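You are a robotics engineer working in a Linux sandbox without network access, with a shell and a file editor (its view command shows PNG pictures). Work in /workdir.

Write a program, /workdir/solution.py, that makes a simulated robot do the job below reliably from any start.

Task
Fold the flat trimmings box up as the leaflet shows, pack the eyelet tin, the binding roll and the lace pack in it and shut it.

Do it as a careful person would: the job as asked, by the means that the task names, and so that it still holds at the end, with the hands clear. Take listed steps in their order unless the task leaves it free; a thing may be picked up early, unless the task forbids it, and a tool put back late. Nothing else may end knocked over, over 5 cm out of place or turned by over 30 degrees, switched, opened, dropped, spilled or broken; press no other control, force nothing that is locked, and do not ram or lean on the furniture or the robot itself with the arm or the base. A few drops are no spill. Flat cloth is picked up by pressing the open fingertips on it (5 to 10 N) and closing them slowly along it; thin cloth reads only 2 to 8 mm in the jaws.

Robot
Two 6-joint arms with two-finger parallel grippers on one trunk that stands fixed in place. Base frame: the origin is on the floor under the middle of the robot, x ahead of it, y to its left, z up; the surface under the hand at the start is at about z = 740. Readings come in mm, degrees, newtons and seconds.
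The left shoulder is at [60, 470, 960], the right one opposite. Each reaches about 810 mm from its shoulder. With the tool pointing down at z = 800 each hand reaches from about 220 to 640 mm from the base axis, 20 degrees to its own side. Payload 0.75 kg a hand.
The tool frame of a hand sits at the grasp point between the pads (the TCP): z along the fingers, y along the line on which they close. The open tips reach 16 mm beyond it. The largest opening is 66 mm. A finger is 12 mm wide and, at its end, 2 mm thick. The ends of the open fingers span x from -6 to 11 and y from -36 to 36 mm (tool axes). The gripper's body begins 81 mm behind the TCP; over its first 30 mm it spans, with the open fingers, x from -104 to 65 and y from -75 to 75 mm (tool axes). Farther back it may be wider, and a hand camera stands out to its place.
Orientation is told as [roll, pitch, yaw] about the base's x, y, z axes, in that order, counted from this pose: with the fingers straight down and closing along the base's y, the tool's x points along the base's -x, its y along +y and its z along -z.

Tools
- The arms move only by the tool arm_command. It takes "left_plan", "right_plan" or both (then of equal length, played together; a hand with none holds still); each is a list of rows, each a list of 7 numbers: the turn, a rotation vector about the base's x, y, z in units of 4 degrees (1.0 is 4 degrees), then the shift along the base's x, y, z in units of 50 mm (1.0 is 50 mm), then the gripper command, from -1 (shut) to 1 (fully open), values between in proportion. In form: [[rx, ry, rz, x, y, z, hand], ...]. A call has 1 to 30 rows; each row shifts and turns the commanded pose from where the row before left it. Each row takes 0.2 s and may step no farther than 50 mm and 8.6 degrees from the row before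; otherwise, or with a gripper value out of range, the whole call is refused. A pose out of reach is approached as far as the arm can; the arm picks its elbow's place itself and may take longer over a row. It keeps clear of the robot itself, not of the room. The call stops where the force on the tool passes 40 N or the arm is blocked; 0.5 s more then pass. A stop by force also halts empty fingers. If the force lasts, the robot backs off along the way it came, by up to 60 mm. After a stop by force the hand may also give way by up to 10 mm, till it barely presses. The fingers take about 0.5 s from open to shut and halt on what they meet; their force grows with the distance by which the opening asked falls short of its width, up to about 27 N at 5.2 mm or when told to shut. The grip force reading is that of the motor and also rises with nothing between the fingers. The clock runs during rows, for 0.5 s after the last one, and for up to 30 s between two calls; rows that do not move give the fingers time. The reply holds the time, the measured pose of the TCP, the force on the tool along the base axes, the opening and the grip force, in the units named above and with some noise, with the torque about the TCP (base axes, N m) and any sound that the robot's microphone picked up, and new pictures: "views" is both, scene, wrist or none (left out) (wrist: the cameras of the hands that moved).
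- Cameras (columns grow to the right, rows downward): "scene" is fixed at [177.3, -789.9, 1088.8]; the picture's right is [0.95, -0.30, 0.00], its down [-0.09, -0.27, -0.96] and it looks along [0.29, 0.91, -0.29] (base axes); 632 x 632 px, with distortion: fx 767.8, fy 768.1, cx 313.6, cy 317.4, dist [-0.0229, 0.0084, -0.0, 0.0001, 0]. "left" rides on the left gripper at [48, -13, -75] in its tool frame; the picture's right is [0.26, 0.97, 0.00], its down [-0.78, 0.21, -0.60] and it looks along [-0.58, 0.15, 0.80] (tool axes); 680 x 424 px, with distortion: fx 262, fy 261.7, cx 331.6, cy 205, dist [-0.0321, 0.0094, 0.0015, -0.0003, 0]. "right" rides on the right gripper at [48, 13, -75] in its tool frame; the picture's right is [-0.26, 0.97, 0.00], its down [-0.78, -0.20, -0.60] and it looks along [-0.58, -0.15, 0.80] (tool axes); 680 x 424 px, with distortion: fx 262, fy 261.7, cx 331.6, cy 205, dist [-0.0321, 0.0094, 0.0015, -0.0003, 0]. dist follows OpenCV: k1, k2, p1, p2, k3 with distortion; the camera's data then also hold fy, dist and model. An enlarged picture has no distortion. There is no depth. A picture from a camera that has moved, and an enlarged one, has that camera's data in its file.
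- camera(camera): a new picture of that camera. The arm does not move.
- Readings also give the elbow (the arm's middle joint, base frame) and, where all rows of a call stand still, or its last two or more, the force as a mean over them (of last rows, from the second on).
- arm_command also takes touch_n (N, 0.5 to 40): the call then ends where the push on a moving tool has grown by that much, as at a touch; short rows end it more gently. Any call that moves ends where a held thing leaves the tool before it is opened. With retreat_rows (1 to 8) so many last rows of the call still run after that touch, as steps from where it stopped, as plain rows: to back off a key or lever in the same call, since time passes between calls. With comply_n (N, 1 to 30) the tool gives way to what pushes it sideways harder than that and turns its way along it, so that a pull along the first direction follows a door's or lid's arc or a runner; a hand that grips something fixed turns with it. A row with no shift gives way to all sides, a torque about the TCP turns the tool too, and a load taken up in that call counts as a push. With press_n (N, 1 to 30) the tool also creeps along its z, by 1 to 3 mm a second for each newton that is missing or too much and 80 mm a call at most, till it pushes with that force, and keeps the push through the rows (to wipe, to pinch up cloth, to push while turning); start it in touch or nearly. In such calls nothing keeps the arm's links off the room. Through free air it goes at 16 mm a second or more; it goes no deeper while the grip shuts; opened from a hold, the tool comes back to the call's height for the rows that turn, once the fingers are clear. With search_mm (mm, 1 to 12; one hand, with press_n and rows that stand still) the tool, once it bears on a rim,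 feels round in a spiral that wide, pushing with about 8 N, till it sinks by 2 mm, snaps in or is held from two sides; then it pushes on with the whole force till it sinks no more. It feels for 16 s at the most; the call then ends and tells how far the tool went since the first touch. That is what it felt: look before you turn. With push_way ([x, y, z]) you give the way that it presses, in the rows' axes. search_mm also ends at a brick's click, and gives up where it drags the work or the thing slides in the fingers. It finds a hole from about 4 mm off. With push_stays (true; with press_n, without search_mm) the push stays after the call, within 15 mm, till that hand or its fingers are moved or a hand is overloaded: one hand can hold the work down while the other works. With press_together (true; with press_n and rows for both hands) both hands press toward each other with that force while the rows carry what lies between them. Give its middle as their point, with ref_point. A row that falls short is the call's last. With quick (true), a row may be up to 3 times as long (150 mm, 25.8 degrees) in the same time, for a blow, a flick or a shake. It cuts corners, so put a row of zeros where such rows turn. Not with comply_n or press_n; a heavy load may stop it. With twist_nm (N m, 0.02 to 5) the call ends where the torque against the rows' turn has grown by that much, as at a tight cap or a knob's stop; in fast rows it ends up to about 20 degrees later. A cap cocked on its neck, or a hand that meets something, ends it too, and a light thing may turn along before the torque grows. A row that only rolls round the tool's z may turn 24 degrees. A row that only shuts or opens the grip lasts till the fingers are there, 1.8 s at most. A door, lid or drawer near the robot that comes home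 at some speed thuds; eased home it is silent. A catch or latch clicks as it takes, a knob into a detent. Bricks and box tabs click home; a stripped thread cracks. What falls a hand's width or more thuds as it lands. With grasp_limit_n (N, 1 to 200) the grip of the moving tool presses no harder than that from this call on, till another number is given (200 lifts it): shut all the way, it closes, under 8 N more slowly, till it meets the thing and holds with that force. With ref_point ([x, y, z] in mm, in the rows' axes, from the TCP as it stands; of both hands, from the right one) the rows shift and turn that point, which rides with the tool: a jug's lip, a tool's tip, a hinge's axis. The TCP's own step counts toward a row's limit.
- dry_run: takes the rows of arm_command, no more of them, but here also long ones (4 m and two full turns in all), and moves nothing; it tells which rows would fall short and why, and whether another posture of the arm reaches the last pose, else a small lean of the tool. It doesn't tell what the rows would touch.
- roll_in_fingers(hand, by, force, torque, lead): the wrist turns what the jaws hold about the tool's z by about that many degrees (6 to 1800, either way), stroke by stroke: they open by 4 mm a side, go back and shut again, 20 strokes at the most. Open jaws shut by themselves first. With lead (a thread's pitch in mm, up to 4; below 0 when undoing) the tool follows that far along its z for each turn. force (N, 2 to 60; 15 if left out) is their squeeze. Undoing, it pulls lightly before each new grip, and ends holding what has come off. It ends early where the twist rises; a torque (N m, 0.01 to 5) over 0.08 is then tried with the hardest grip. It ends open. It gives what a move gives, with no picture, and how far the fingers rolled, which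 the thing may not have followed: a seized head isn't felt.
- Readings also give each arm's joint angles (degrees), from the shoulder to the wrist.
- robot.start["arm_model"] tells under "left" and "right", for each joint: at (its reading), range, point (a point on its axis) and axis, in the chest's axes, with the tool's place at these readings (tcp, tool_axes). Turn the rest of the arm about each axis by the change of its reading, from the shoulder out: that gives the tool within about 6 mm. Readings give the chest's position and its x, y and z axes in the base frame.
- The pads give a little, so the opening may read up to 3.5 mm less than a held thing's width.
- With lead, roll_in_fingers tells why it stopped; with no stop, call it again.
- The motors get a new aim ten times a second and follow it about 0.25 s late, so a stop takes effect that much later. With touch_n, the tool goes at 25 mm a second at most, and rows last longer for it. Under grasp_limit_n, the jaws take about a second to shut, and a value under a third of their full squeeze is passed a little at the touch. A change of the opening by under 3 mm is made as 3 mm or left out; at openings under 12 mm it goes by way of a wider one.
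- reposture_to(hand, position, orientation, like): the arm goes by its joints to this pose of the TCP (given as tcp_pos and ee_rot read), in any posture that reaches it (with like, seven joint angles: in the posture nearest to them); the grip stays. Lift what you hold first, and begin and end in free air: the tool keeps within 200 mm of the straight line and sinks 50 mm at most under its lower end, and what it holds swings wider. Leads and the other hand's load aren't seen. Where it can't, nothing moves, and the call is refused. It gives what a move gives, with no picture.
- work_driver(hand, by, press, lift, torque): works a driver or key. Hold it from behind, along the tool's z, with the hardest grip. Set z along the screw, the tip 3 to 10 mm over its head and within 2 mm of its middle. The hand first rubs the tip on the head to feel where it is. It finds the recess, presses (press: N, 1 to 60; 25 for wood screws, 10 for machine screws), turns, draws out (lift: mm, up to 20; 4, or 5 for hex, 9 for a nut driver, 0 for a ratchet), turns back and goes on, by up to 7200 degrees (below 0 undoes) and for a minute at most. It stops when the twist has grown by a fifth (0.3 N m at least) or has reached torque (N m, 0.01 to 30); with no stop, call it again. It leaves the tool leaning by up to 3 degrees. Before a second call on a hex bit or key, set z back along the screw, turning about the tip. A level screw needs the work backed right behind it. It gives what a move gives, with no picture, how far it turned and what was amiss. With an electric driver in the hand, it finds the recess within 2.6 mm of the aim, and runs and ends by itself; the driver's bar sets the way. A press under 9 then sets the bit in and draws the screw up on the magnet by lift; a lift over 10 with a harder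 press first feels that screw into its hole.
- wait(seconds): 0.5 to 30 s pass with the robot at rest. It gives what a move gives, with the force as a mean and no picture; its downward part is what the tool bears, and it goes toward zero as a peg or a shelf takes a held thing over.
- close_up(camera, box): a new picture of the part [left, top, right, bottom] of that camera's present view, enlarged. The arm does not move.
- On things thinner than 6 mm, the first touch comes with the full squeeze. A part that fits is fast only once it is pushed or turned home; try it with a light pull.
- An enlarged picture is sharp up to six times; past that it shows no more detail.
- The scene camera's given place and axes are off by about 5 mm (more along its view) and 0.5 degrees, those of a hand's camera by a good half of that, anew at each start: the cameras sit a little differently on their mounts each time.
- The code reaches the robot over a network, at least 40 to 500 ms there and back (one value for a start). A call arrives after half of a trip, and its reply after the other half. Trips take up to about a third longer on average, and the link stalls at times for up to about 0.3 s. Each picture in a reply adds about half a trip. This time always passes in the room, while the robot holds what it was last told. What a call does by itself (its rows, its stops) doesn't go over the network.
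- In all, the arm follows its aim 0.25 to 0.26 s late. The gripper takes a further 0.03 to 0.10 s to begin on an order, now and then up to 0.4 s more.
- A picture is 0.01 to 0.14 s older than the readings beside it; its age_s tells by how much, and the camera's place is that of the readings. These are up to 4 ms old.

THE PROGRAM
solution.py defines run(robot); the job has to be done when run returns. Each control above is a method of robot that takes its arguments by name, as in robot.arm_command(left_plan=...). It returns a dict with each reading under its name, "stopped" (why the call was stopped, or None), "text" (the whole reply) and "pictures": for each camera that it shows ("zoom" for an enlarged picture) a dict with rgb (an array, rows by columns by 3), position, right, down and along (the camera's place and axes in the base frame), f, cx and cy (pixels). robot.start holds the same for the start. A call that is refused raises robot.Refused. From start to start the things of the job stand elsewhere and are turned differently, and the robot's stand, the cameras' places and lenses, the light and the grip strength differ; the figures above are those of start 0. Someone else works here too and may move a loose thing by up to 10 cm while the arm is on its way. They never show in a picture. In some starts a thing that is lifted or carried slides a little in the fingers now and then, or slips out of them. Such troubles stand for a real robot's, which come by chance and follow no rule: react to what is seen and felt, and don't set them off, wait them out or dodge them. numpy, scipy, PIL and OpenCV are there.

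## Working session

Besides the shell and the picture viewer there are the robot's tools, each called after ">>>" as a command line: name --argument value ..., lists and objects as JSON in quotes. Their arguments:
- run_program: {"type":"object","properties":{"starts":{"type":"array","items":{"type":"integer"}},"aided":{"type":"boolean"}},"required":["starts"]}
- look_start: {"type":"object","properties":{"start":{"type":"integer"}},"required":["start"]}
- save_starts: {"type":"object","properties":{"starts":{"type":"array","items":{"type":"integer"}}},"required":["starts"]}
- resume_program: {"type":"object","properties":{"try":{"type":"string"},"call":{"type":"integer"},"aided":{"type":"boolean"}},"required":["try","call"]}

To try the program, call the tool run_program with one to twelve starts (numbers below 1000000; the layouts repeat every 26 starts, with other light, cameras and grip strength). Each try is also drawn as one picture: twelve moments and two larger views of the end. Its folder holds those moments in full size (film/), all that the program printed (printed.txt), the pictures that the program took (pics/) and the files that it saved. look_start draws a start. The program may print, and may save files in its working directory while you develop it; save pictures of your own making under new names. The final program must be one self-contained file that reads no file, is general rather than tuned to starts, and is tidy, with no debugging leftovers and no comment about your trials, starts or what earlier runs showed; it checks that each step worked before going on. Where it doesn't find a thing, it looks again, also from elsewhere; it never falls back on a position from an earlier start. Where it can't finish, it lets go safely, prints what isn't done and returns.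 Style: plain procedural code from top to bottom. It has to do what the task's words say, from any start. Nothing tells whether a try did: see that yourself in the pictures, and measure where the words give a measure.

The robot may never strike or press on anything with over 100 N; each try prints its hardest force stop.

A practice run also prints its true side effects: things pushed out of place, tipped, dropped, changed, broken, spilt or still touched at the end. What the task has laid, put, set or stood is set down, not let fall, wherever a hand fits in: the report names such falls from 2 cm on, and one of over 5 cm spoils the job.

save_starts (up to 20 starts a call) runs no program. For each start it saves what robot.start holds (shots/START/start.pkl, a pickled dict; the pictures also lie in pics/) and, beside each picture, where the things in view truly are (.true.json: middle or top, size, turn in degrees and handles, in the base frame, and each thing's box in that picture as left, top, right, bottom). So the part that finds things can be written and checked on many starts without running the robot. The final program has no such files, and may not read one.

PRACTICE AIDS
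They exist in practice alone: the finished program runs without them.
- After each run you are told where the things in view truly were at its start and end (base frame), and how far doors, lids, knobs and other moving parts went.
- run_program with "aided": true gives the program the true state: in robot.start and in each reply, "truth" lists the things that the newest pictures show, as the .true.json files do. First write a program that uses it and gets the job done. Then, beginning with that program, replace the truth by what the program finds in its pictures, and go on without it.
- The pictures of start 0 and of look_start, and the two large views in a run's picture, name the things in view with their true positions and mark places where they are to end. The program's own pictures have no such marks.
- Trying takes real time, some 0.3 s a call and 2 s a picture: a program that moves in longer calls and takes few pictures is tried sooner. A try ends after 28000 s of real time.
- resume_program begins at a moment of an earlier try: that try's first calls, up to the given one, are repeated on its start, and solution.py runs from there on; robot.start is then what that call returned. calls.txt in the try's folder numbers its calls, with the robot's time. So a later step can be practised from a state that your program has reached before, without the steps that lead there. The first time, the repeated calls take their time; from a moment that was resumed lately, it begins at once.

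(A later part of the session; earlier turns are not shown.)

>>> run_program --starts '[0,1,2,3,8,10,13,14]' --aided true

```text
start 0: the program ran to its end; ended at 1390 s after 621 calls; force stops 0; side effects: none; picture: runs/089_start0/film.png
truly, at the start (base frame, mm): flat trimmings box middle [456.0, 21.0, 741.0], turned 35.0 degrees; eyelet tin middle [456.0, 381.0, 748.0], turned -119.0 degrees; flat trimmings box inside top [455.0, 23.0, 743.0], turned 35.0 degrees; binding roll middle [567.0, 344.0, 748.0], turned -175.0 degrees; lace pack middle [427.0, -292.0, 748.0], turned 143.0 degrees; flat trimmings box right lid wing middle [439.0, 227.0, 741.0], turned to 0.0 degrees (shut 90.0, open 0.0); flat trimmings box lid flap middle [310.0, 233.0, 741.0], turned to 0.0 degrees (shut 90.0, open 0.0); flat trimmings box lid middle [356.0, 166.0, 741.0], turned to -0.0 degrees (shut 90.0, open 0.0); flat trimmings box left side middle [363.0, -43.0, 741.0], turned to 0.0 degrees (shut 90.0, open 0.0); flat trimmings box left front ear middle [416.0, -119.0, 741.0], turned to -0.0 degrees (shut 90.0, open 0.0); flat trimmings box left back ear middle [312.0, 31.0, 741.0], turned to 0.0 degrees (shut 90.0, open 0.0); flat trimmings box right back ear middle [498.0, 160.0, 741.0], turned to 0.0 degrees (shut 90.0, open 0.0); flat trimmings box back wall middle [404.0, 96.0, 741.0], turned to -0.0 degrees (shut 90.0, open 0.0); flat trimmings box front wall middle [507.0, -53.0, 741.0], turned to -0.0 degrees (shut 90.0, open 0.0); flat trimmings box left lid wing middle [269.0, 110.0, 741.0], turned to 0.0 degrees (shut 90.0, open 0.0); flat trimmings box wall top middle [522.0, -74.0, 741.0], turned to -0.0 degrees (shut 90.0, open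 0.0)
truly, at the end (base frame, mm): flat trimmings box middle [493.0, -60.0, 742.0], turned 29.0 degrees; eyelet tin middle [456.0, 381.0, 748.0], turned -119.0 degrees; flat trimmings box inside top [492.0, -59.0, 743.0], turned 29.0 degrees; binding roll middle [567.0, 344.0, 748.0], turned -175.0 degrees; lace pack middle [427.0, -292.0, 748.0], turned 143.0 degrees; flat trimmings box left front ear middle [468.0, -149.0, 764.0], turned to 89.5 degrees (shut 90.0, open 0.0); flat trimmings box wall top middle [525.0, -118.0, 785.0], turned to 86.4 degrees (shut 90.0, open 0.0); flat trimmings box left side middle [413.0, -105.0, 763.0], turned to 88.9 degrees (shut 90.0, open 0.0); flat trimmings box lid flap middle [369.0, 165.0, 742.0], turned to 0.5 degrees (shut 90.0, open 0.0); flat trimmings box front wall middle [526.0, -121.0, 763.0], turned to 89.3 degrees (shut 90.0, open 0.0); flat trimmings box inner wall middle [523.0, -115.0, 764.0], turned to 92.6 degrees (shut 90.0, open 0.0); flat trimmings box right lid wing middle [497.0, 146.0, 742.0], turned to 0.4 degrees (shut 90.0, open 0.0); flat trimmings box lid middle [408.0, 94.0, 741.0], turned to 0.0 degrees (shut 90.0, open 0.0); flat trimmings box left back ear middle [402.0, -35.0, 763.0], turned to 89.9 degrees (shut 90.0, open 0.0); flat trimmings box left lid wing middle [333.0, 56.0, 757.0], turned to 100.3 degrees (shut 90.0, open 0.0); flat trimmings box right back ear middle [520.0, 31.0, 763.0], turned to 87.7 degrees (shut 90.0, open 0.0)
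truly, parts that move: flat trimmings box right lid wing turns from 90 (shut) to 0 (open) degrees: 0 at the start, 0 to 10.6 on the way, 0.4 at the end; flat trimmings box lid flap turns from 90 (shut) to 0 (open) degrees: 0 at the start, 0 to 0.5 on the way, 0.5 at the end; flat trimmings box lid turns from 90 (shut) to 0 (open) degrees: -0 at the start, -0.2 to 0.2 on the way, 0 at the end; flat trimmings box left side turns from 90 (shut) to 0 (open) degrees: 0 at the start, 0 to 145.9 on the way, 88.9 at the end; flat trimmings box left front ear turns from 90 (shut) to 0 (open) degrees: -0 at the start, -27.6 to 151 on the way, 89.5 at the end; flat trimmings box left back ear turns from 90 (shut) to 0 (open) degrees: 0 at the start, -27.6 to 153.9 on the way, 89.9 at the end; flat trimmings box right back ear turns from 90 (shut) to 0 (open) degrees: 0 at the start, -32.4 to 155.1 on the way, 87.7 at the end; flat trimmings box back wall turns from 90 (shut) to 0 (open) degrees: -0 at the start, -0.6 to 0.3 on the way, -0.1 at the end
Stopped: could not fold the far wing up. Not done: the lid's flaps, the back wall, packing, shutting.

start 1: the program ran to its end; ended at 880 s after 486 calls; force stops 0; side effects: none; picture: runs/089_start1/film.png
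truly, at the start (base frame, mm): flat trimmings box middle [468.0, 48.0, 741.0], turned -175.0 degrees; eyelet tin middle [398.0, 343.0, 748.0], turned -143.0 degrees; flat trimmings box inside top [468.0, 47.0, 743.0], turned -175.0 degrees; binding roll middle [467.0, 263.0, 748.0], turned -171.0 degrees; lace pack middle [529.0, -277.0, 748.0], turned 28.0 degrees; flat trimmings box right back ear middle [363.0, -50.0, 741.0], turned to 0.0 degrees (shut 90.0, open 0.0); flat trimmings box right side middle [355.0, 39.0, 741.0], turned to 0.0 degrees (shut 90.0, open 0.0); flat trimmings box right lid wing middle [380.0, -138.0, 741.0], turned to 0.0 degrees (shut 90.0, open 0.0); flat trimmings box back wall middle [476.0, -42.0, 741.0], turned to -0.0 degrees (shut 90.0, open 0.0); flat trimmings box inner wall middle [457.0, 188.0, 741.0], turned to 0.0 degrees (shut 90.0, open 0.0); flat trimmings box lid middle [482.0, -127.0, 741.0], turned to -0.0 degrees (shut 90.0, open 0.0); flat trimmings box wall top middle [459.0, 164.0, 741.0], turned to -0.0 degrees (shut 90.0, open 0.0); flat trimmings box right front ear middle [348.0, 132.0, 741.0], turned to -0.0 degrees (shut 90.0, open 0.0); flat trimmings box front wall middle [461.0, 139.0, 741.0], turned to -0.0 degrees (shut 90.0, open 0.0); flat trimmings box lid flap middle [489.0, -208.0, 741.0], turned to 0.0 degrees (shut 90.0, open 0.0); flat trimmings box left back ear middle [588.0, -32.0, 741.0], turned to 0.0 degrees (shut 90.0, open 0.0)
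truly, at the end (base frame, mm): flat trimmings box middle [436.0, 25.0, 741.0], turned 148.0 degrees; eyelet tin middle [398.0, 343.0, 748.0], turned -143.0 degrees; flat trimmings box inside top [435.0, 23.0, 743.0], turned 148.0 degrees; binding roll middle [466.0, 289.0, 748.0], turned -171.0 degrees; lace pack middle [476.0, -321.0, 748.0], turned -179.0 degrees; flat trimmings box right front ear middle [396.0, 157.0, 760.0], turned to -11.8 degrees (shut 90.0, open 0.0); flat trimmings box right side middle [352.0, 76.0, 762.0], turned to 73.1 degrees (shut 90.0, open 0.0); flat trimmings box left lid wing middle [429.0, -182.0, 742.0], turned to 0.2 degrees (shut 90.0, open 0.0); flat trimmings box lid flap middle [300.0, -194.0, 742.0], turned to 0.3 degrees (shut 90.0, open 0.0); flat trimmings box lid middle [343.0, -125.0, 742.0], turned to -0.0 degrees (shut 90.0, open 0.0); flat trimmings box inner wall middle [509.0, 144.0, 742.0], turned to -0.0 degrees (shut 90.0, open 0.0); flat trimmings box wall top middle [496.0, 123.0, 742.0], turned to 0.4 degrees (shut 90.0, open 0.0); flat trimmings box front wall middle [483.0, 102.0, 742.0], turned to 0.6 degrees (shut 90.0, open 0.0); flat trimmings box left back ear middle [458.0, -66.0, 763.0], turned to 90.7 degrees (shut 90.0, open 0.0); flat trimmings box right back ear middle [337.0, 6.0, 769.0], turned to 85.0 degrees (shut 90.0, open 0.0); flat trimmings box back wall middle [388.0, -53.0, 742.0], turned to 0.0 degrees (shut 90.0, open 0.0)
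truly, parts that move: flat trimmings box right back ear turns from 90 (shut) to 0 (open) degrees: 0 at the start, -27.9 to 151.4 on the way, 85 at the end; flat trimmings box right side turns from 90 (shut) to 0 (open) degrees: 0 at the start, 0 to 146.6 on the way, 73.1 at the end; flat trimmings box right lid wing turns from 90 (shut) to 0 (open) degrees: 0 at the start, 0 to 0.3 on the way, 0.2 at the end; flat trimmings box back wall turns from 90 (shut) to 0 (open) degrees: -0 at the start, -4.3 to 0.3 on the way, 0 at the end; flat trimmings box inner wall turns from 90 (shut) to 0 (open) degrees: 0 at the start, 0 to 0 on the way, -0 at the end; flat trimmings box lid turns from 90 (shut) to 0 (open) degrees: -0 at the start, -0.1 to 3.3 on the way, -0 at the end; flat trimmings box wall top turns from 90 (shut) to 0 (open) degrees: -0 at the start, -0 to 0.6 on the way, 0.4 at the end; flat trimmings box right front ear turns from 90 (shut) to 0 (open) degrees: -0 at the start, -27.9 to 0.1 on the way, -11.8 at the end
fold the near back ear in: the panel doesn't give way
fold the far front ear in: the panel doesn't give way
fold the far front ear in: the panel doesn't give way
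fold the far front ear in: the panel doesn't give way
fold the far front ear in: the panel doesn't give way
Stopped: could not fold the far front ear in. Not done: the ears, the front wall, the lid's flaps, the back wall, packing, shutting.

start 2: the program ran to its end; ended at 1614 s after 780 calls; force stops 5, the hardest at 50 N; side effects: none; picture: runs/089_start2/film.png
truly, at the start (base frame, mm): flat trimmings box middle [368.0, 9.0, 741.0], turned 159.0 degrees; eyelet tin middle [617.0, 252.0, 748.0], turned -89.0 degrees; flat trimmings box inside top [368.0, 7.0, 743.0], turned 159.0 degrees; binding roll middle [412.0, 291.0, 748.0], turned 39.0 degrees; lace pack middle [406.0, -317.0, 748.0], turned -149.0 degrees; flat trimmings box back wall middle [336.0, -76.0, 741.0], turned to -0.0 degrees (shut 90.0, open 0.0); flat trimmings box lid middle [305.0, -156.0, 741.0], turned to -0.0 degrees (shut 90.0, open 0.0); flat trimmings box left back ear middle [441.0, -116.0, 741.0], turned to 0.0 degrees (shut 90.0, open 0.0); flat trimmings box right back ear middle [230.0, -35.0, 741.0], turned to 0.0 degrees (shut 90.0, open 0.0); flat trimmings box left lid wing middle [400.0, -196.0, 741.0], turned to 0.0 degrees (shut 90.0, open 0.0); flat trimmings box right lid wing middle [208.0, -121.0, 741.0], turned to 0.0 degrees (shut 90.0, open 0.0); flat trimmings box lid flap middle [275.0, -231.0, 741.0], turned to 0.0 degrees (shut 90.0, open 0.0); flat trimmings box left side middle [474.0, -32.0, 741.0], turned to 0.0 degrees (shut 90.0, open 0.0); flat trimmings box right side middle [263.0, 49.0, 741.0], turned to 0.0 degrees (shut 90.0, open 0.0); flat trimmings box front wall middle [401.0, 93.0, 741.0], turned to -0.0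 degrees (shut 90.0, open 0.0); flat trimmings box right front ear middle [296.0, 136.0, 741.0], turned to -0.0 degrees (shut 90.0, open 0.0)
truly, at the end (base frame, mm): flat trimmings box middle [422.0, 27.0, 741.0], turned 149.0 degrees; eyelet tin middle [617.0, 252.0, 748.0], turned -89.0 degrees; flat trimmings box inside top [421.0, 25.0, 743.0], turned 149.0 degrees; binding roll middle [412.0, 291.0, 748.0], turned 39.0 degrees; lace pack middle [403.0, 0.0, 751.0], turned -32.0 degrees; flat trimmings box lid flap middle [319.0, -142.0, 868.0], turned to 58.3 degrees (shut 90.0, open 0.0); flat trimmings box left lid wing middle [420.0, -140.0, 824.0], turned to 96.1 degrees (shut 90.0, open 0.0); flat trimmings box lid middle [343.0, -102.0, 810.0], turned to 0.6 degrees (shut 90.0, open 0.0); flat trimmings box wall top middle [456.0, 83.0, 785.0], turned to 84.6 degrees (shut 90.0, open 0.0); flat trimmings box right side middle [344.0, 75.0, 763.0], turned to 89.6 degrees (shut 90.0, open 0.0); flat trimmings box front wall middle [458.0, 86.0, 763.0], turned to 89.3 degrees (shut 90.0, open 0.0); flat trimmings box inner wall middle [454.0, 80.0, 764.0], turned to 94.4 degrees (shut 90.0, open 0.0); flat trimmings box right lid wing middle [274.0, -51.0, 824.0], turned to 95.0 degrees (shut 90.0, open 0.0); flat trimmings box right back ear middle [330.0, 5.0, 763.0], turned to 88.7 degrees (shut 90.0, open 0.0); flat trimmings box left back ear middle [445.0, -65.0, 763.0], turned to 89.5 degrees (shut 90.0, open 0.0); flat trimmings box back wall middle [377.0, -47.0, 755.0], turned to 39.6 degrees (shut 90.0, open 0.0)
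truly, parts that move: flat trimmings box back wall turns from 90 (shut) to 0 (open) degrees: -0 at the start, -4 to 90.6 on the way, 39.6 at the end; flat trimmings box lid turns from 90 (shut) to 0 (open) degrees: -0 at the start, -0.2 to 11.7 on the way, 0.6 at the end; flat trimmings box left back ear turns from 90 (shut) to 0 (open) degrees: 0 at the start, -73.1 to 155.5 on the way, 89.5 at the end; flat trimmings box right back ear turns from 90 (shut) to 0 (open) degrees: 0 at the start, -32.1 to 152.1 on the way, 88.7 at the end; flat trimmings box left lid wing turns from 90 (shut) to 0 (open) degrees: 0 at the start, 0 to 165.7 on the way, 96.1 at the end; flat trimmings box right lid wing turns from 90 (shut) to 0 (open) degrees: 0 at the start, 0 to 163.5 on the way, 95 at the end; flat trimmings box lid flap turns from 90 (shut) to 0 (open) degrees: 0 at the start, 0 to 111.7 on the way, 58.3 at the end; flat trimmings box left side turns from 90 (shut) to 0 (open) degrees: 0 at the start, 0 to 159.1 on the way, 89.9 at the end
fold the far front ear in: the panel doesn't give way
fold the far front ear in: the panel doesn't give way
fold the far front ear in: the panel doesn't give way
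pack the eyelet tin: stopped in row 4 (left hand): the force on the tool passed its limit at 40 N (the readings are from after the stop); the commanded pose is now the measured one
pack the eyelet tin: stopped in row 1 (left hand): the force on the tool passed its limit at 50 N (the readings are from after the stop); the commanded pose is now the measured one
pack the eyelet tin: stopped in row 4 (left hand): the force on the tool passed its limit at 40 N (the readings are from after the stop); the commanded pose is now the measured one
pack the eyelet tin: stopped in row 1 (left hand): the force on the tool passed its limit at 46 N (the readings are from after the stop); the commanded pose is now the measured one
pack the eyelet tin: stopped in row 4 (left hand): the force on the tool passed its limit at 40 N (the readings are from after the stop); the commanded pose is now the measured one
Stopped: could not pack the eyelet tin. Not done: packing, shutting.

start 3: the program ran to its end; ended at 813 s after 365 calls; force stops 0; side effects: none; picture: runs/089_start3/film.png
truly, at the start (base frame, mm): flat trimmings box middle [426.0, -73.0, 741.0], turned 7.0 degrees; eyelet tin middle [518.0, 302.0, 748.0], turned -46.0 degrees; flat trimmings box inside top [426.0, -71.0, 743.0], turned 7.0 degrees; binding roll middle [367.0, 329.0, 748.0], turned -154.0 degrees; lace pack middle [424.0, -354.0, 748.0], turned -29.0 degrees; flat trimmings box left front ear middle [325.0, -178.0, 741.0], turned to -0.0 degrees (shut 90.0, open 0.0); flat trimmings box left side middle [314.0, -86.0, 741.0], turned to 0.0 degrees (shut 90.0, open 0.0); flat trimmings box left lid wing middle [303.0, 93.0, 741.0], turned to 0.0 degrees (shut 90.0, open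 0.0); flat trimmings box front wall middle [437.0, -163.0, 741.0], turned to -0.0 degrees (shut 90.0, open 0.0); flat trimmings box lid flap middle [396.0, 183.0, 741.0], turned to 0.0 degrees (shut 90.0, open 0.0); flat trimmings box lid middle [405.0, 102.0, 741.0], turned to 0.0 degrees (shut 90.0, open 0.0); flat trimmings box wall top middle [440.0, -188.0, 741.0], turned to -0.0 degrees (shut 90.0, open 0.0); flat trimmings box inner wall middle [443.0, -212.0, 741.0], turned to 0.0 degrees (shut 90.0, open 0.0); flat trimmings box left back ear middle [304.0, 3.0, 741.0], turned to 0.0 degrees (shut 90.0, open 0.0); flat trimmings box back wall middle [416.0, 17.0, 741.0], turned to -0.0 degrees (shut 90.0, open 0.0); flat trimmings box right lid wing middle [507.0, 117.0, 741.0], turned to 0.0 degrees (shut 90.0, open 0.0)
truly, at the end (base frame, mm): flat trimmings box middle [444.0, -21.0, 742.0], turned 32.0 degrees; eyelet tin middle [518.0, 302.0, 748.0], turned -46.0 degrees; flat trimmings box inside top [443.0, -20.0, 743.0], turned 32.0 degrees; binding roll middle [367.0, 329.0, 748.0], turned -154.0 degrees; lace pack middle [424.0, -354.0, 748.0], turned -29.0 degrees; flat trimmings box left front ear middle [405.0, -154.0, 761.0], turned to -15.5 degrees (shut 90.0, open 0.0); flat trimmings box left side middle [362.0, -72.0, 763.0], turned to 76.8 degrees (shut 90.0, open 0.0); flat trimmings box right lid wing middle [436.0, 185.0, 742.0], turned to 0.3 degrees (shut 90.0, open 0.0); flat trimmings box lid flap middle [307.0, 197.0, 742.0], turned to 0.0 degrees (shut 90.0, open 0.0); flat trimmings box lid middle [350.0, 128.0, 742.0], turned to -0.0 degrees (shut 90.0, open 0.0); flat trimmings box wall top middle [505.0, -119.0, 742.0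], turned to 0.3 degrees (shut 90.0, open 0.0); flat trimmings box inner wall middle [518.0, -140.0, 742.0], turned to -0.0 degrees (shut 90.0, open 0.0); flat trimmings box front wall middle [492.0, -98.0, 742.0], turned to 0.5 degrees (shut 90.0, open 0.0); flat trimmings box right back ear middle [465.0, 70.0, 763.0], turned to 89.7 degrees (shut 90.0, open 0.0); flat trimmings box left back ear middle [347.0, -4.0, 768.0], turned to 88.6 degrees (shut 90.0, open 0.0); flat trimmings box back wall middle [395.0, 56.0, 742.0], turned to 0.0 degrees (shut 90.0, open 0.0)
truly, parts that move: flat trimmings box left front ear turns from 90 (shut) to 0 (open) degrees: -0 at the start, -34 to 0.1 on the way, -15.5 at the end; flat trimmings box left side turns from 90 (shut) to 0 (open) degrees: 0 at the start, 0 to 147.9 on the way, 76.8 at the end; flat trimmings box left lid wing turns from 90 (shut) to 0 (open) degrees: 0 at the start, 0 to 0.2 on the way, 0.1 at the end; flat trimmings box front wall turns from 90 (shut) to 0 (open) degrees: -0 at the start, -0.1 to 1.2 on the way, 0.5 at the end; flat trimmings box lid flap turns from 90 (shut) to 0 (open) degrees: 0 at the start, 0 to 0.1 on the way, 0 at the end; flat trimmings box lid turns from 90 (shut) to 0 (open) degrees: 0 at the start, -0.1 to 3.1 on the way, -0 at the end; flat trimmings box wall top turns from 90 (shut) to 0 (open) degrees: -0 at the start, -0 to 0.6 on the way, 0.3 at the end; flat trimmings box inner wall turns from 90 (shut) to 0 (open) degrees: 0 at the start, 0 to 0 on the way, -0 at the end
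fold the far front ear in: the panel doesn't give way
fold the far front ear in: the panel doesn't give way
fold the far front ear in: the panel doesn't give way
fold the far front ear in: the panel doesn't give way
Stopped: could not fold the far front ear in. Not done: the ears, the front wall, the lid's flaps, the back wall, packing, shutting.

start 8: the program ran to its end; ended at 332 s after 181 calls; force stops 0; side effects: none; picture: runs/089_start8/film.png
truly, at the start (base frame, mm): flat trimmings box middle [448.0, 152.0, 741.0], turned -176.0 degrees; eyelet tin middle [513.0, 417.0, 748.0], turned 45.0 degrees; flat trimmings box inside top [448.0, 151.0, 743.0], turned -176.0 degrees; binding roll middle [417.0, 370.0, 748.0], turned 169.0 degrees; lace pack middle [659.0, -201.0, 748.0], turned 55.0 degrees; flat trimmings box inner wall middle [438.0, 292.0, 741.0], turned to 0.0 degrees (shut 90.0, open 0.0); flat trimmings box wall top middle [440.0, 268.0, 741.0], turned to -0.0 degrees (shut 90.0, open 0.0); flat trimmings box front wall middle [441.0, 243.0, 741.0], turned to -0.0 degrees (shut 90.0, open 0.0); flat trimmings box left front ear middle [554.0, 253.0, 741.0], turned to -0.0 degrees (shut 90.0, open 0.0); flat trimmings box right front ear middle [329.0, 237.0, 741.0], turned to -0.0 degrees (shut 90.0, open 0.0); flat trimmings box right back ear middle [342.0, 55.0, 741.0], turned to 0.0 degrees (shut 90.0, open 0.0); flat trimmings box right lid wing middle [358.0, -33.0, 741.0], turned to 0.0 degrees (shut 90.0, open 0.0); flat trimmings box left side middle [561.0, 160.0, 741.0], turned to 0.0 degrees (shut 90.0, open 0.0); flat trimmings box right side middle [335.0, 144.0, 741.0], turned to 0.0 degrees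 (shut 90.0, open 0.0); flat trimmings box back wall middle [454.0, 62.0, 741.0], turned to -0.0 degrees (shut 90.0, open 0.0); flat trimmings box lid middle [460.0, -23.0, 741.0], turned to -0.0 degrees (shut 90.0, open 0.0)
truly, at the end (base frame, mm): flat trimmings box middle [442.0, 68.0, 741.0], turned 163.0 degrees; eyelet tin middle [513.0, 417.0, 748.0], turned 45.0 degrees; flat trimmings box inside top [442.0, 67.0, 743.0], turned 163.0 degrees; binding roll middle [417.0, 370.0, 748.0], turned 169.0 degrees; lace pack middle [659.0, -201.0, 748.0], turned 55.0 degrees; flat trimmings box right front ear middle [376.0, 186.0, 763.0], turned to -12.8 degrees (shut 90.0, open 0.0); flat trimmings box lid flap middle [366.0, -177.0, 742.0], turned to 0.4 degrees (shut 90.0, open 0.0); flat trimmings box lid middle [390.0, -100.0, 742.0], turned to -0.0 degrees (shut 90.0, open 0.0); flat trimmings box left lid wing middle [488.0, -133.0, 742.0], turned to 0.3 degrees (shut 90.0, open 0.0); flat trimmings box inner wall middle [484.0, 202.0, 742.0], turned to -0.3 degrees (shut 90.0, open 0.0); flat trimmings box wall top middle [477.0, 179.0, 742.0], turned to 0.1 degrees (shut 90.0, open 0.0); flat trimmings box right side middle [354.0, 96.0, 763.0], turned to 87.0 degrees (shut 90.0, open 0.0); flat trimmings box front wall middle [469.0, 155.0, 742.0], turned to 0.1 degrees (shut 90.0, open 0.0); flat trimmings box right lid wing middle [291.0, -72.0, 742.0], turned to 0.2 degrees (shut 90.0, open 0.0); flat trimmings box back wall middle [415.0, -18.0, 741.0], turned to 0.0 degrees (shut 90.0, open 0.0); flat trimmings box left back ear middle [523.0, -51.0, 742.0], turned to 1.2 degrees (shut 90.0, open 0.0)
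truly, parts that move: flat trimmings box inner wall turns from 90 (shut) to 0 (open) degrees: 0 at the start, -0.3 to 0 on the way, -0.3 at the end; flat trimmings box wall top turns from 90 (shut) to 0 (open) degrees: -0 at the start, -0 to 0.8 on the way, 0.1 at the end; flat trimmings box front wall turns from 90 (shut) to 0 (open) degrees: -0 at the start, -0.1 to 0.2 on the way, 0.1 at the end; flat trimmings box left front ear turns from 90 (shut) to 0 (open) degrees: -0 at the start, -0.1 to 0.2 on the way, -0.1 at the end; flat trimmings box right front ear turns from 90 (shut) to 0 (open) degrees: -0 at the start, -28.6 to 0.3 on the way, -12.8 at the end; flat trimmings box right back ear turns from 90 (shut) to 0 (open) degrees: 0 at the start, -28.5 to 1.3 on the way, -12.9 at the end; flat trimmings box right lid wing turns from 90 (shut) to 0 (open) degrees: 0 at the start, 0 to 0.2 on the way, 0.2 at the end; flat trimmings box left side turns from 90 (shut) to 0 (open) degrees: 0 at the start, 0 to 1.3 on the way, 1.2 at the end
fold the far side up: the right hand can't reach that
fold the far side up: the right hand can't reach that
fold the far side up: the right hand can't reach that
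fold the far side up: the right hand can't reach that
fold the far side up: the right hand can't reach that
fold the far side up: the right hand can't reach that
fold the far side up: the right hand can't reach that
Stopped: could not fold the far side up. Not done: the sides, the ears, the front wall, the lid's flaps, the back wall, packing, shutting.

start 10: the program ran to its end; ended at 351 s after 178 calls; force stops 1, the hardest at 40 N; side effects: none; picture: runs/089_start10/film.png
truly, at the start (base frame, mm): flat trimmings box middle [420.0, 31.0, 741.0], turned -166.0 degrees; eyelet tin middle [458.0, 246.0, 748.0], turned 118.0 degrees; flat trimmings box inside top [420.0, 29.0, 743.0], turned -166.0 degrees; binding roll middle [609.0, 140.0, 748.0], turned -27.0 degrees; lace pack middle [509.0, -344.0, 748.0], turned 142.0 degrees; flat trimmings box right lid wing middle [363.0, -167.0, 741.0], turned to 0.0 degrees (shut 90.0, open 0.0); flat trimmings box lid middle [462.0, -140.0, 741.0], turned to 0.0 degrees (shut 90.0, open 0.0); flat trimmings box right back ear middle [332.0, -83.0, 741.0], turned to 0.0 degrees (shut 90.0, open 0.0); flat trimmings box back wall middle [441.0, -57.0, 741.0], turned to -0.0 degrees (shut 90.0, open 0.0); flat trimmings box lid flap middle [481.0, -219.0, 741.0], turned to 0.0 degrees (shut 90.0, open 0.0); flat trimmings box right side middle [310.0, 4.0, 741.0], turned to 0.0 degrees (shut 90.0, open 0.0); flat trimmings box left lid wing middle [563.0, -118.0, 741.0], turned to 0.0 degrees (shut 90.0, open 0.0); flat trimmings box inner wall middle [386.0, 167.0, 741.0], turned to 0.0 degrees (shut 90.0, open 0.0); flat trimmings box wall top middle [392.0, 143.0, 741.0], turned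 to -0.0 degrees (shut 90.0, open 0.0); flat trimmings box left back ear middle [551.0, -29.0, 741.0], turned to 0.0 degrees (shut 90.0, open 0.0); flat trimmings box front wall middle [398.0, 119.0, 741.0], turned to -0.0 degrees (shut 90.0, open 0.0)
truly, at the end (base frame, mm): flat trimmings box middle [468.0, 24.0, 798.0], turned 157.0 degrees; eyelet tin middle [506.0, 273.0, 748.0], turned 118.0 degrees; flat trimmings box inside top [467.0, 22.0, 799.0], turned 157.0 degrees; binding roll middle [342.0, 276.0, 748.0], turned -56.0 degrees; lace pack middle [509.0, -344.0, 748.0], turned 142.0 degrees; flat trimmings box right front ear middle [403.0, 148.0, 841.0], turned to 0.1 degrees (shut 90.0, open 0.0); flat trimmings box right side middle [365.0, 66.0, 819.0], turned to 13.7 degrees (shut 90.0, open 0.0); flat trimmings box front wall middle [505.0, 104.0, 819.0], turned to 0.2 degrees (shut 90.0, open 0.0); flat trimmings box wall top middle [515.0, 126.0, 825.0], turned to 0.7 degrees (shut 90.0, open 0.0); flat trimmings box inner wall middle [525.0, 148.0, 831.0], turned to -0.0 degrees (shut 90.0, open 0.0); flat trimmings box right back ear middle [329.0, -13.0, 798.0], turned to 0.2 degrees (shut 90.0, open 0.0); flat trimmings box back wall middle [431.0, -56.0, 778.0], turned to 3.0 degrees (shut 90.0, open 0.0); flat trimmings box left front ear middle [609.0, 63.0, 803.0], turned to 0.1 degrees (shut 90.0, open 0.0); flat trimmings box left side middle [571.0, -19.0, 781.0], turned to 0.0 degrees (shut 90.0, open 0.0); flat trimmings box lid flap middle [364.0, -207.0, 754.0], turned to 0.5 degrees (shut 90.0, open 0.0); flat trimmings box right lid wing middle [301.0, -96.0, 780.0], turned to 0.3 degrees (shut 90.0, open 0.0)
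truly, parts that move: flat trimmings box right lid wing turns from 90 (shut) to 0 (open) degrees: 0 at the start, 0 to 0.3 on the way, 0.3 at the end; flat trimmings box lid turns from 90 (shut) to 0 (open) degrees: 0 at the start, 0 to 0.1 on the way, 0 at the end; flat trimmings box right back ear turns from 90 (shut) to 0 (open) degrees: 0 at the start, 0 to 0.2 on the way, 0.2 at the end; flat trimmings box back wall turns from 90 (shut) to 0 (open) degrees: -0 at the start, -0.2 to 3 on the way, 3 at the end; flat trimmings box lid flap turns from 90 (shut) to 0 (open) degrees: 0 at the start, 0 to 0.5 on the way, 0.5 at the end; flat trimmings box right side turns from 90 (shut) to 0 (open) degrees: 0 at the start, 0 to 38 on the way, 13.7 at the end; flat trimmings box left lid wing turns from 90 (shut) to 0 (open) degrees: 0 at the start, 0 to 0.4 on the way, 0.4 at the end; flat trimmings box inner wall turns from 90 (shut) to 0 (open) degrees: 0 at the start, 0 to 0 on the way, -0 at the end
put the eyelet tin aside: a finger has come down on the eyelet tin
fold the near side up: stopped in row 2 (left hand): the force on the tool passed its limit at 40 N (the readings are from after the stop); the commanded pose is now the measured one
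Stopped: the left hand can't reach that. Not done: the sides, the ears, the front wall, the lid's flaps, the back wall, packing, shutting.

start 13: the program ran to its end; ended at 186 s after 76 calls; force stops 0; side effects: none; picture: runs/089_start13/film.png
truly, at the start (base frame, mm): flat trimmings box middle [369.0, -16.0, 741.0], turned -34.0 degrees; eyelet tin middle [531.0, 287.0, 748.0], turned 35.0 degrees; flat trimmings box inside top [370.0, -14.0, 743.0], turned -34.0 degrees; binding roll middle [290.0, 377.0, 748.0], turned -54.0 degrees; lace pack middle [440.0, -303.0, 748.0], turned 158.0 degrees; flat trimmings box left lid wing middle [383.0, 191.0, 741.0], turned to 0.0 degrees (shut 90.0, open 0.0); flat trimmings box lid flap middle [512.0, 198.0, 741.0], turned to 0.0 degrees (shut 90.0, open 0.0); flat trimmings box front wall middle [318.0, -91.0, 741.0], turned to -0.0 degrees (shut 90.0, open 0.0); flat trimmings box wall top middle [304.0, -112.0, 741.0], turned to -0.0 degrees (shut 90.0, open 0.0); flat trimmings box lid middle [467.0, 131.0, 741.0], turned to 0.0 degrees (shut 90.0, open 0.0); flat trimmings box inner wall middle [291.0, -132.0, 741.0], turned to 0.0 degrees (shut 90.0, open 0.0); flat trimmings box right front ear middle [411.0, -156.0, 741.0], turned to -0.0 degrees (shut 90.0, open 0.0); flat trimmings box right side middle [463.0, -79.0, 741.0], turned to 0.0 degrees (shut 90.0, open 0.0); flat trimmings box left front ear middle [223.0, -30.0, 741.0], turned to -0.0 degrees (shut 90.0, open 0.0); flat trimmings box left back ear middle [325.0, 122.0, 741.0], turned to 0.0 degrees (shut 90.0, open 0.0); flat trimmings box left side middle [275.0, 48.0, 741.0], turned to 0.0 degrees (shut 90.0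, open 0.0)
truly, at the end (base frame, mm): flat trimmings box middle [369.0, -16.0, 741.0], turned -34.0 degrees; eyelet tin middle [531.0, 287.0, 748.0], turned 35.0 degrees; flat trimmings box inside top [370.0, -14.0, 743.0], turned -34.0 degrees; binding roll middle [290.0, 377.0, 748.0], turned -54.0 degrees; lace pack middle [440.0, -303.0, 748.0], turned 158.0 degrees; flat trimmings box right front ear middle [411.0, -156.0, 741.0], turned to -0.0 degrees (shut 90.0, open 0.0); flat trimmings box left lid wing middle [383.0, 191.0, 741.0], turned to 0.0 degrees (shut 90.0, open 0.0); flat trimmings box inner wall middle [291.0, -132.0, 741.0], turned to 0.0 degrees (shut 90.0, open 0.0); flat trimmings box wall top middle [304.0, -112.0, 741.0], turned to -0.0 degrees (shut 90.0, open 0.0); flat trimmings box front wall middle [318.0, -91.0, 741.0], turned to -0.0 degrees (shut 90.0, open 0.0); flat trimmings box left back ear middle [325.0, 122.0, 741.0], turned to 0.0 degrees (shut 90.0, open 0.0); flat trimmings box right side middle [463.0, -79.0, 741.0], turned to 0.0 degrees (shut 90.0, open 0.0); flat trimmings box lid flap middle [512.0, 198.0, 741.0], turned to 0.0 degrees (shut 90.0, open 0.0); flat trimmings box lid middle [467.0, 131.0, 741.0], turned to 0.0 degrees (shut 90.0, open 0.0); flat trimmings box back wall middle [419.0, 60.0, 741.0], turned to -0.0 degrees (shut 90.0, open 0.0); flat trimmings box left front ear middle [223.0, -30.0, 741.0], turned to -0.0 degrees (shut 90.0, open 0.0)
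truly, parts that move: flat trimmings box left lid wing turns from 90 (shut) to 0 (open) degrees: 0 at the start, 0 to 0 on the way, 0 at the end; flat trimmings box lid flap turns from 90 (shut) to 0 (open) degrees: 0 at the start, 0 to 0 on the way, 0 at the end; flat trimmings box front wall turns from 90 (shut) to 0 (open) degrees: -0 at the start, -0 to -0 on the way, -0 at the end; flat trimmings box wall top turns from 90 (shut) to 0 (open) degrees: -0 at the start, -0 to -0 on the way, -0 at the end; flat trimmings box lid turns from 90 (shut) to 0 (open) degrees: 0 at the start, 0 to 0 on the way, 0 at the end; flat trimmings box inner wall turns from 90 (shut) to 0 (open) degrees: 0 at the start, 0 to 0 on the way, 0 at the end; flat trimmings box right front ear turns from 90 (shut) to 0 (open) degrees: -0 at the start, -0 to -0 on the way, -0 at the end; flat trimmings box right side turns from 90 (shut) to 0 (open) degrees: 0 at the start, 0 to 0 on the way, 0 at the end
Stopped: the binding roll was not found. Not done: finding the blank and the things, the sides, the ears, the front wall, the lid's flaps, the back wall, packing, shutting.

start 14: the program ran to its end; ended at 884 s after 443 calls; force stops 0; side effects: none; picture: runs/089_start14/film.png
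truly, at the start (base frame, mm): flat trimmings box middle [480.0, -144.0, 741.0], turned 19.0 degrees; eyelet tin middle [595.0, 287.0, 748.0], turned -75.0 degrees; flat trimmings box inside top [479.0, -143.0, 743.0], turned 19.0 degrees; binding roll middle [502.0, 170.0, 748.0], turned -160.0 degrees; lace pack middle [572.0, -345.0, 748.0], turned -153.0 degrees; flat trimmings box lid flap middle [396.0, 99.0, 741.0], turned to 0.0 degrees (shut 90.0, open 0.0); flat trimmings box left lid wing middle [324.0, -9.0, 741.0], turned to 0.0 degrees (shut 90.0, open 0.0); flat trimmings box lid middle [422.0, 22.0, 741.0], turned to 0.0 degrees (shut 90.0, open 0.0); flat trimmings box left side middle [373.0, -181.0, 741.0], turned to 0.0 degrees (shut 90.0, open 0.0); flat trimmings box left back ear middle [344.0, -96.0, 741.0], turned to 0.0 degrees (shut 90.0, open 0.0); flat trimmings box left front ear middle [403.0, -269.0, 741.0], turned to -0.0 degrees (shut 90.0, open 0.0); flat trimmings box right lid wing middle [519.0, 58.0, 741.0], turned to 0.0 degrees (shut 90.0, open 0.0); flat trimmings box back wall middle [450.0, -59.0, 741.0], turned to -0.0 degrees (shut 90.0, open 0.0); flat trimmings box front wall middle [509.0, -230.0, 741.0], turned to -0.0 degrees (shut 90.0, open 0.0); flat trimmings box wall top middle [517.0, -254.0, 741.0], turned to -0.0 degrees (shut 90.0, open 0.0); flat trimmings box right back ear middle [557.0, -22.0, 741.0], turned to 0.0 degrees (shut 90.0, open 0.0)
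truly, at the end (base frame, mm): flat trimmings box middle [438.0, -23.0, 742.0], turned 33.0 degrees; eyelet tin middle [595.0, 287.0, 748.0], turned -75.0 degrees; flat trimmings box inside top [437.0, -21.0, 743.0], turned 33.0 degrees; binding roll middle [492.0, 275.0, 748.0], turned -161.0 degrees; lace pack middle [572.0, -345.0, 748.0], turned -153.0 degrees; flat trimmings box left front ear middle [399.0, -156.0, 760.0], turned to -18.4 degrees (shut 90.0, open 0.0); flat trimmings box right lid wing middle [429.0, 184.0, 742.0], turned to 0.3 degrees (shut 90.0, open 0.0); flat trimmings box left side middle [356.0, -75.0, 762.0], turned to 75.6 degrees (shut 90.0, open 0.0); flat trimmings box lid flap middle [300.0, 194.0, 742.0], turned to 0.3 degrees (shut 90.0, open 0.0); flat trimmings box lid middle [343.0, 126.0, 742.0], turned to -0.0 degrees (shut 90.0, open 0.0); flat trimmings box wall top middle [500.0, -120.0, 742.0], turned to 0.3 degrees (shut 90.0, open 0.0); flat trimmings box inner wall middle [513.0, -141.0, 742.0], turned to -0.0 degrees (shut 90.0, open 0.0); flat trimmings box front wall middle [487.0, -99.0, 742.0], turned to 0.2 degrees (shut 90.0, open 0.0); flat trimmings box right back ear middle [459.0, 69.0, 763.0], turned to 88.3 degrees (shut 90.0, open 0.0); flat trimmings box left back ear middle [341.0, -7.0, 768.0], turned to 90.8 degrees (shut 90.0, open 0.0); flat trimmings box back wall middle [389.0, 54.0, 742.0], turned to 0.0 degrees (shut 90.0, open 0.0)
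truly, parts that move: flat trimmings box lid flap turns from 90 (shut) to 0 (open) degrees: 0 at the start, 0 to 0.4 on the way, 0.3 at the end; flat trimmings box left lid wing turns from 90 (shut) to 0 (open) degrees: 0 at the start, 0 to 0.2 on the way, 0.2 at the end; flat trimmings box lid turns from 90 (shut) to 0 (open) degrees: 0 at the start, -0.2 to 1.2 on the way, -0 at the end; flat trimmings box left side turns from 90 (shut) to 0 (open) degrees: 0 at the start, 0 to 149.7 on the way, 75.6 at the end; flat trimmings box left back ear turns from 90 (shut) to 0 (open) degrees: 0 at the start, -41.1 to 157.1 on the way, 90.8 at the end; flat trimmings box left front ear turns from 90 (shut) to 0 (open) degrees: -0 at the start, -41.2 to 0.1 on the way, -18.4 at the end; flat trimmings box right lid wing turns from 90 (shut) to 0 (open) degrees: 0 at the start, 0 to 0.4 on the way, 0.3 at the end; flat trimmings box back wall turns from 90 (shut) to 0 (open) degrees: -0 at the start, -0.3 to 1.4 on the way, 0 at the end
fold the far front ear in: the panel doesn't give way
fold the far front ear in: the panel doesn't give way
fold the far front ear in: the panel doesn't give way
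fold the far front ear in: the panel doesn't give way
Stopped: could not fold the far front ear in. Not done: the ears, the front wall, the lid's flaps, the back wall, packing, shutting.
```

```bash
cd /workdir; ls runs | tail -20; wc -l dev/*.py; cat dev/build.sh
```

```text
082_start15
083_start15
084_start11
084_start14
084_start15
084_start2
084_start3
084_start8
085_start15
086_start15
087_start15
088_start15
089_start0
089_start1
089_start10
089_start13
089_start14
089_start2
089_start3
089_start8
    11 dev/c1.py
    12 dev/c2.py
    19 dev/c3.py
    15 dev/e1.py
    14 dev/e10.py
    19 dev/e11.py
    16 dev/e12.py
    19 dev/e13.py
    30 dev/e14.py
    15 dev/e15.py
    14 dev/e16.py
    13 dev/e17.py
    20 dev/e18.py
    12 dev/e19.py
    15 dev/e2.py
    18 dev/e20.py
     8 dev/e21.py
     6 dev/e22.py
    17 dev/e23.py
     5 dev/e24.py
    13 dev/e25.py
    21 dev/e26.py
     6 dev/e27.py
    22 dev/e28.py
    13 dev/e29.py
    23 dev/e3.py
     4 dev/e30.py
     9 dev/e31.py
     6 dev/e32.py
    25 dev/e33.py
    26 dev/e34.py
    26 dev/e35.py
    12 dev/e36.py
    12 dev/e37.py
     8 dev/e38.py
     6 dev/e39.py
    21 dev/e4.py
    22 dev/e40.py
    23 dev/e41.py
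    17 dev/e42.py
    21 dev/e43.py
     8 dev/e44.py
     7 dev/e45.py
    20 dev/e46.py
     9 dev/e47.py
     6 dev/e48.py
     5 dev/e49.py
    29 dev/e5.py
    10 dev/e50.py
     3 dev/e51.py
    13 dev/e52.py
    18 dev/e53.py
    19 dev/e54.py
    10 dev/e55.py
    20 dev/e6.py
    18 dev/e7.py
    17 dev/e8.py
    18 dev/e9.py
    53 dev/fake.py
    59 dev/fit0.py
    14 dev/kin0.py
    46 dev/lib0.py
    88 dev/lib1.py
   131 dev/lib2.py
   199 dev/lib3.py
   265 dev/lib4.py
   394 dev/lib5.py
    13 dev/mont.py
    21 dev/off.py
   350 dev/p1_core.py
   195 dev/p2_box.py
   338 dev/p3_vision.py
   158 dev/p4_look.py
   465 dev/p5_fold.py
   181 dev/p6_pack.py
   180 dev/p7_run.py
    57 dev/p9_dev.py
    12 dev/ped.py
    24 dev/st.py
    15 dev/t1.py
    26 dev/t10.py
     7 dev/t11.py
    28 dev/t12.py
    14 dev/t13.py
    16 dev/t14.py
    16 dev/t15.py
    14 dev/t16.py
    13 dev/t17.py
    13 dev/t18.py
    33 dev/t2.py
    28 dev/t3.py
    19 dev/t4.py
    19 dev/t5.py
    27 dev/t6.py
    21 dev/t7.py
     6 dev/t8.py
    16 dev/t9.py
    15 dev/top.py
    22 dev/vis0.py
  4475 total
#!/bin/bash
# usage: build.sh [final] | build.sh 'python lines appended'
cd /workdir/dev
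if [ "$1" = final ]; then
  for f in p1_core p2_box p3_vision p4_look p5_fold p6_pack p7_run; do grep -v '#dev$' $f.py; printf '\n\n'; done | python3 -c "import sys,re; s=sys.stdin.read(); print(re.sub(r'\n{4,}','\n\n\n',s).rstrip())" > ../solution.py
else
  for f in p1_core p2_box p3_vision p4_look p5_fold p6_pack p7_run p9_dev; do cat $f.py; printf '\n\n'; done > ../solution.py
  printf '%s\n' "$@" >> ../solution.py
fi
python3 -m py_compile ../solution.py && rm -rf ../__pycache__; wc -l ../solution.py
```

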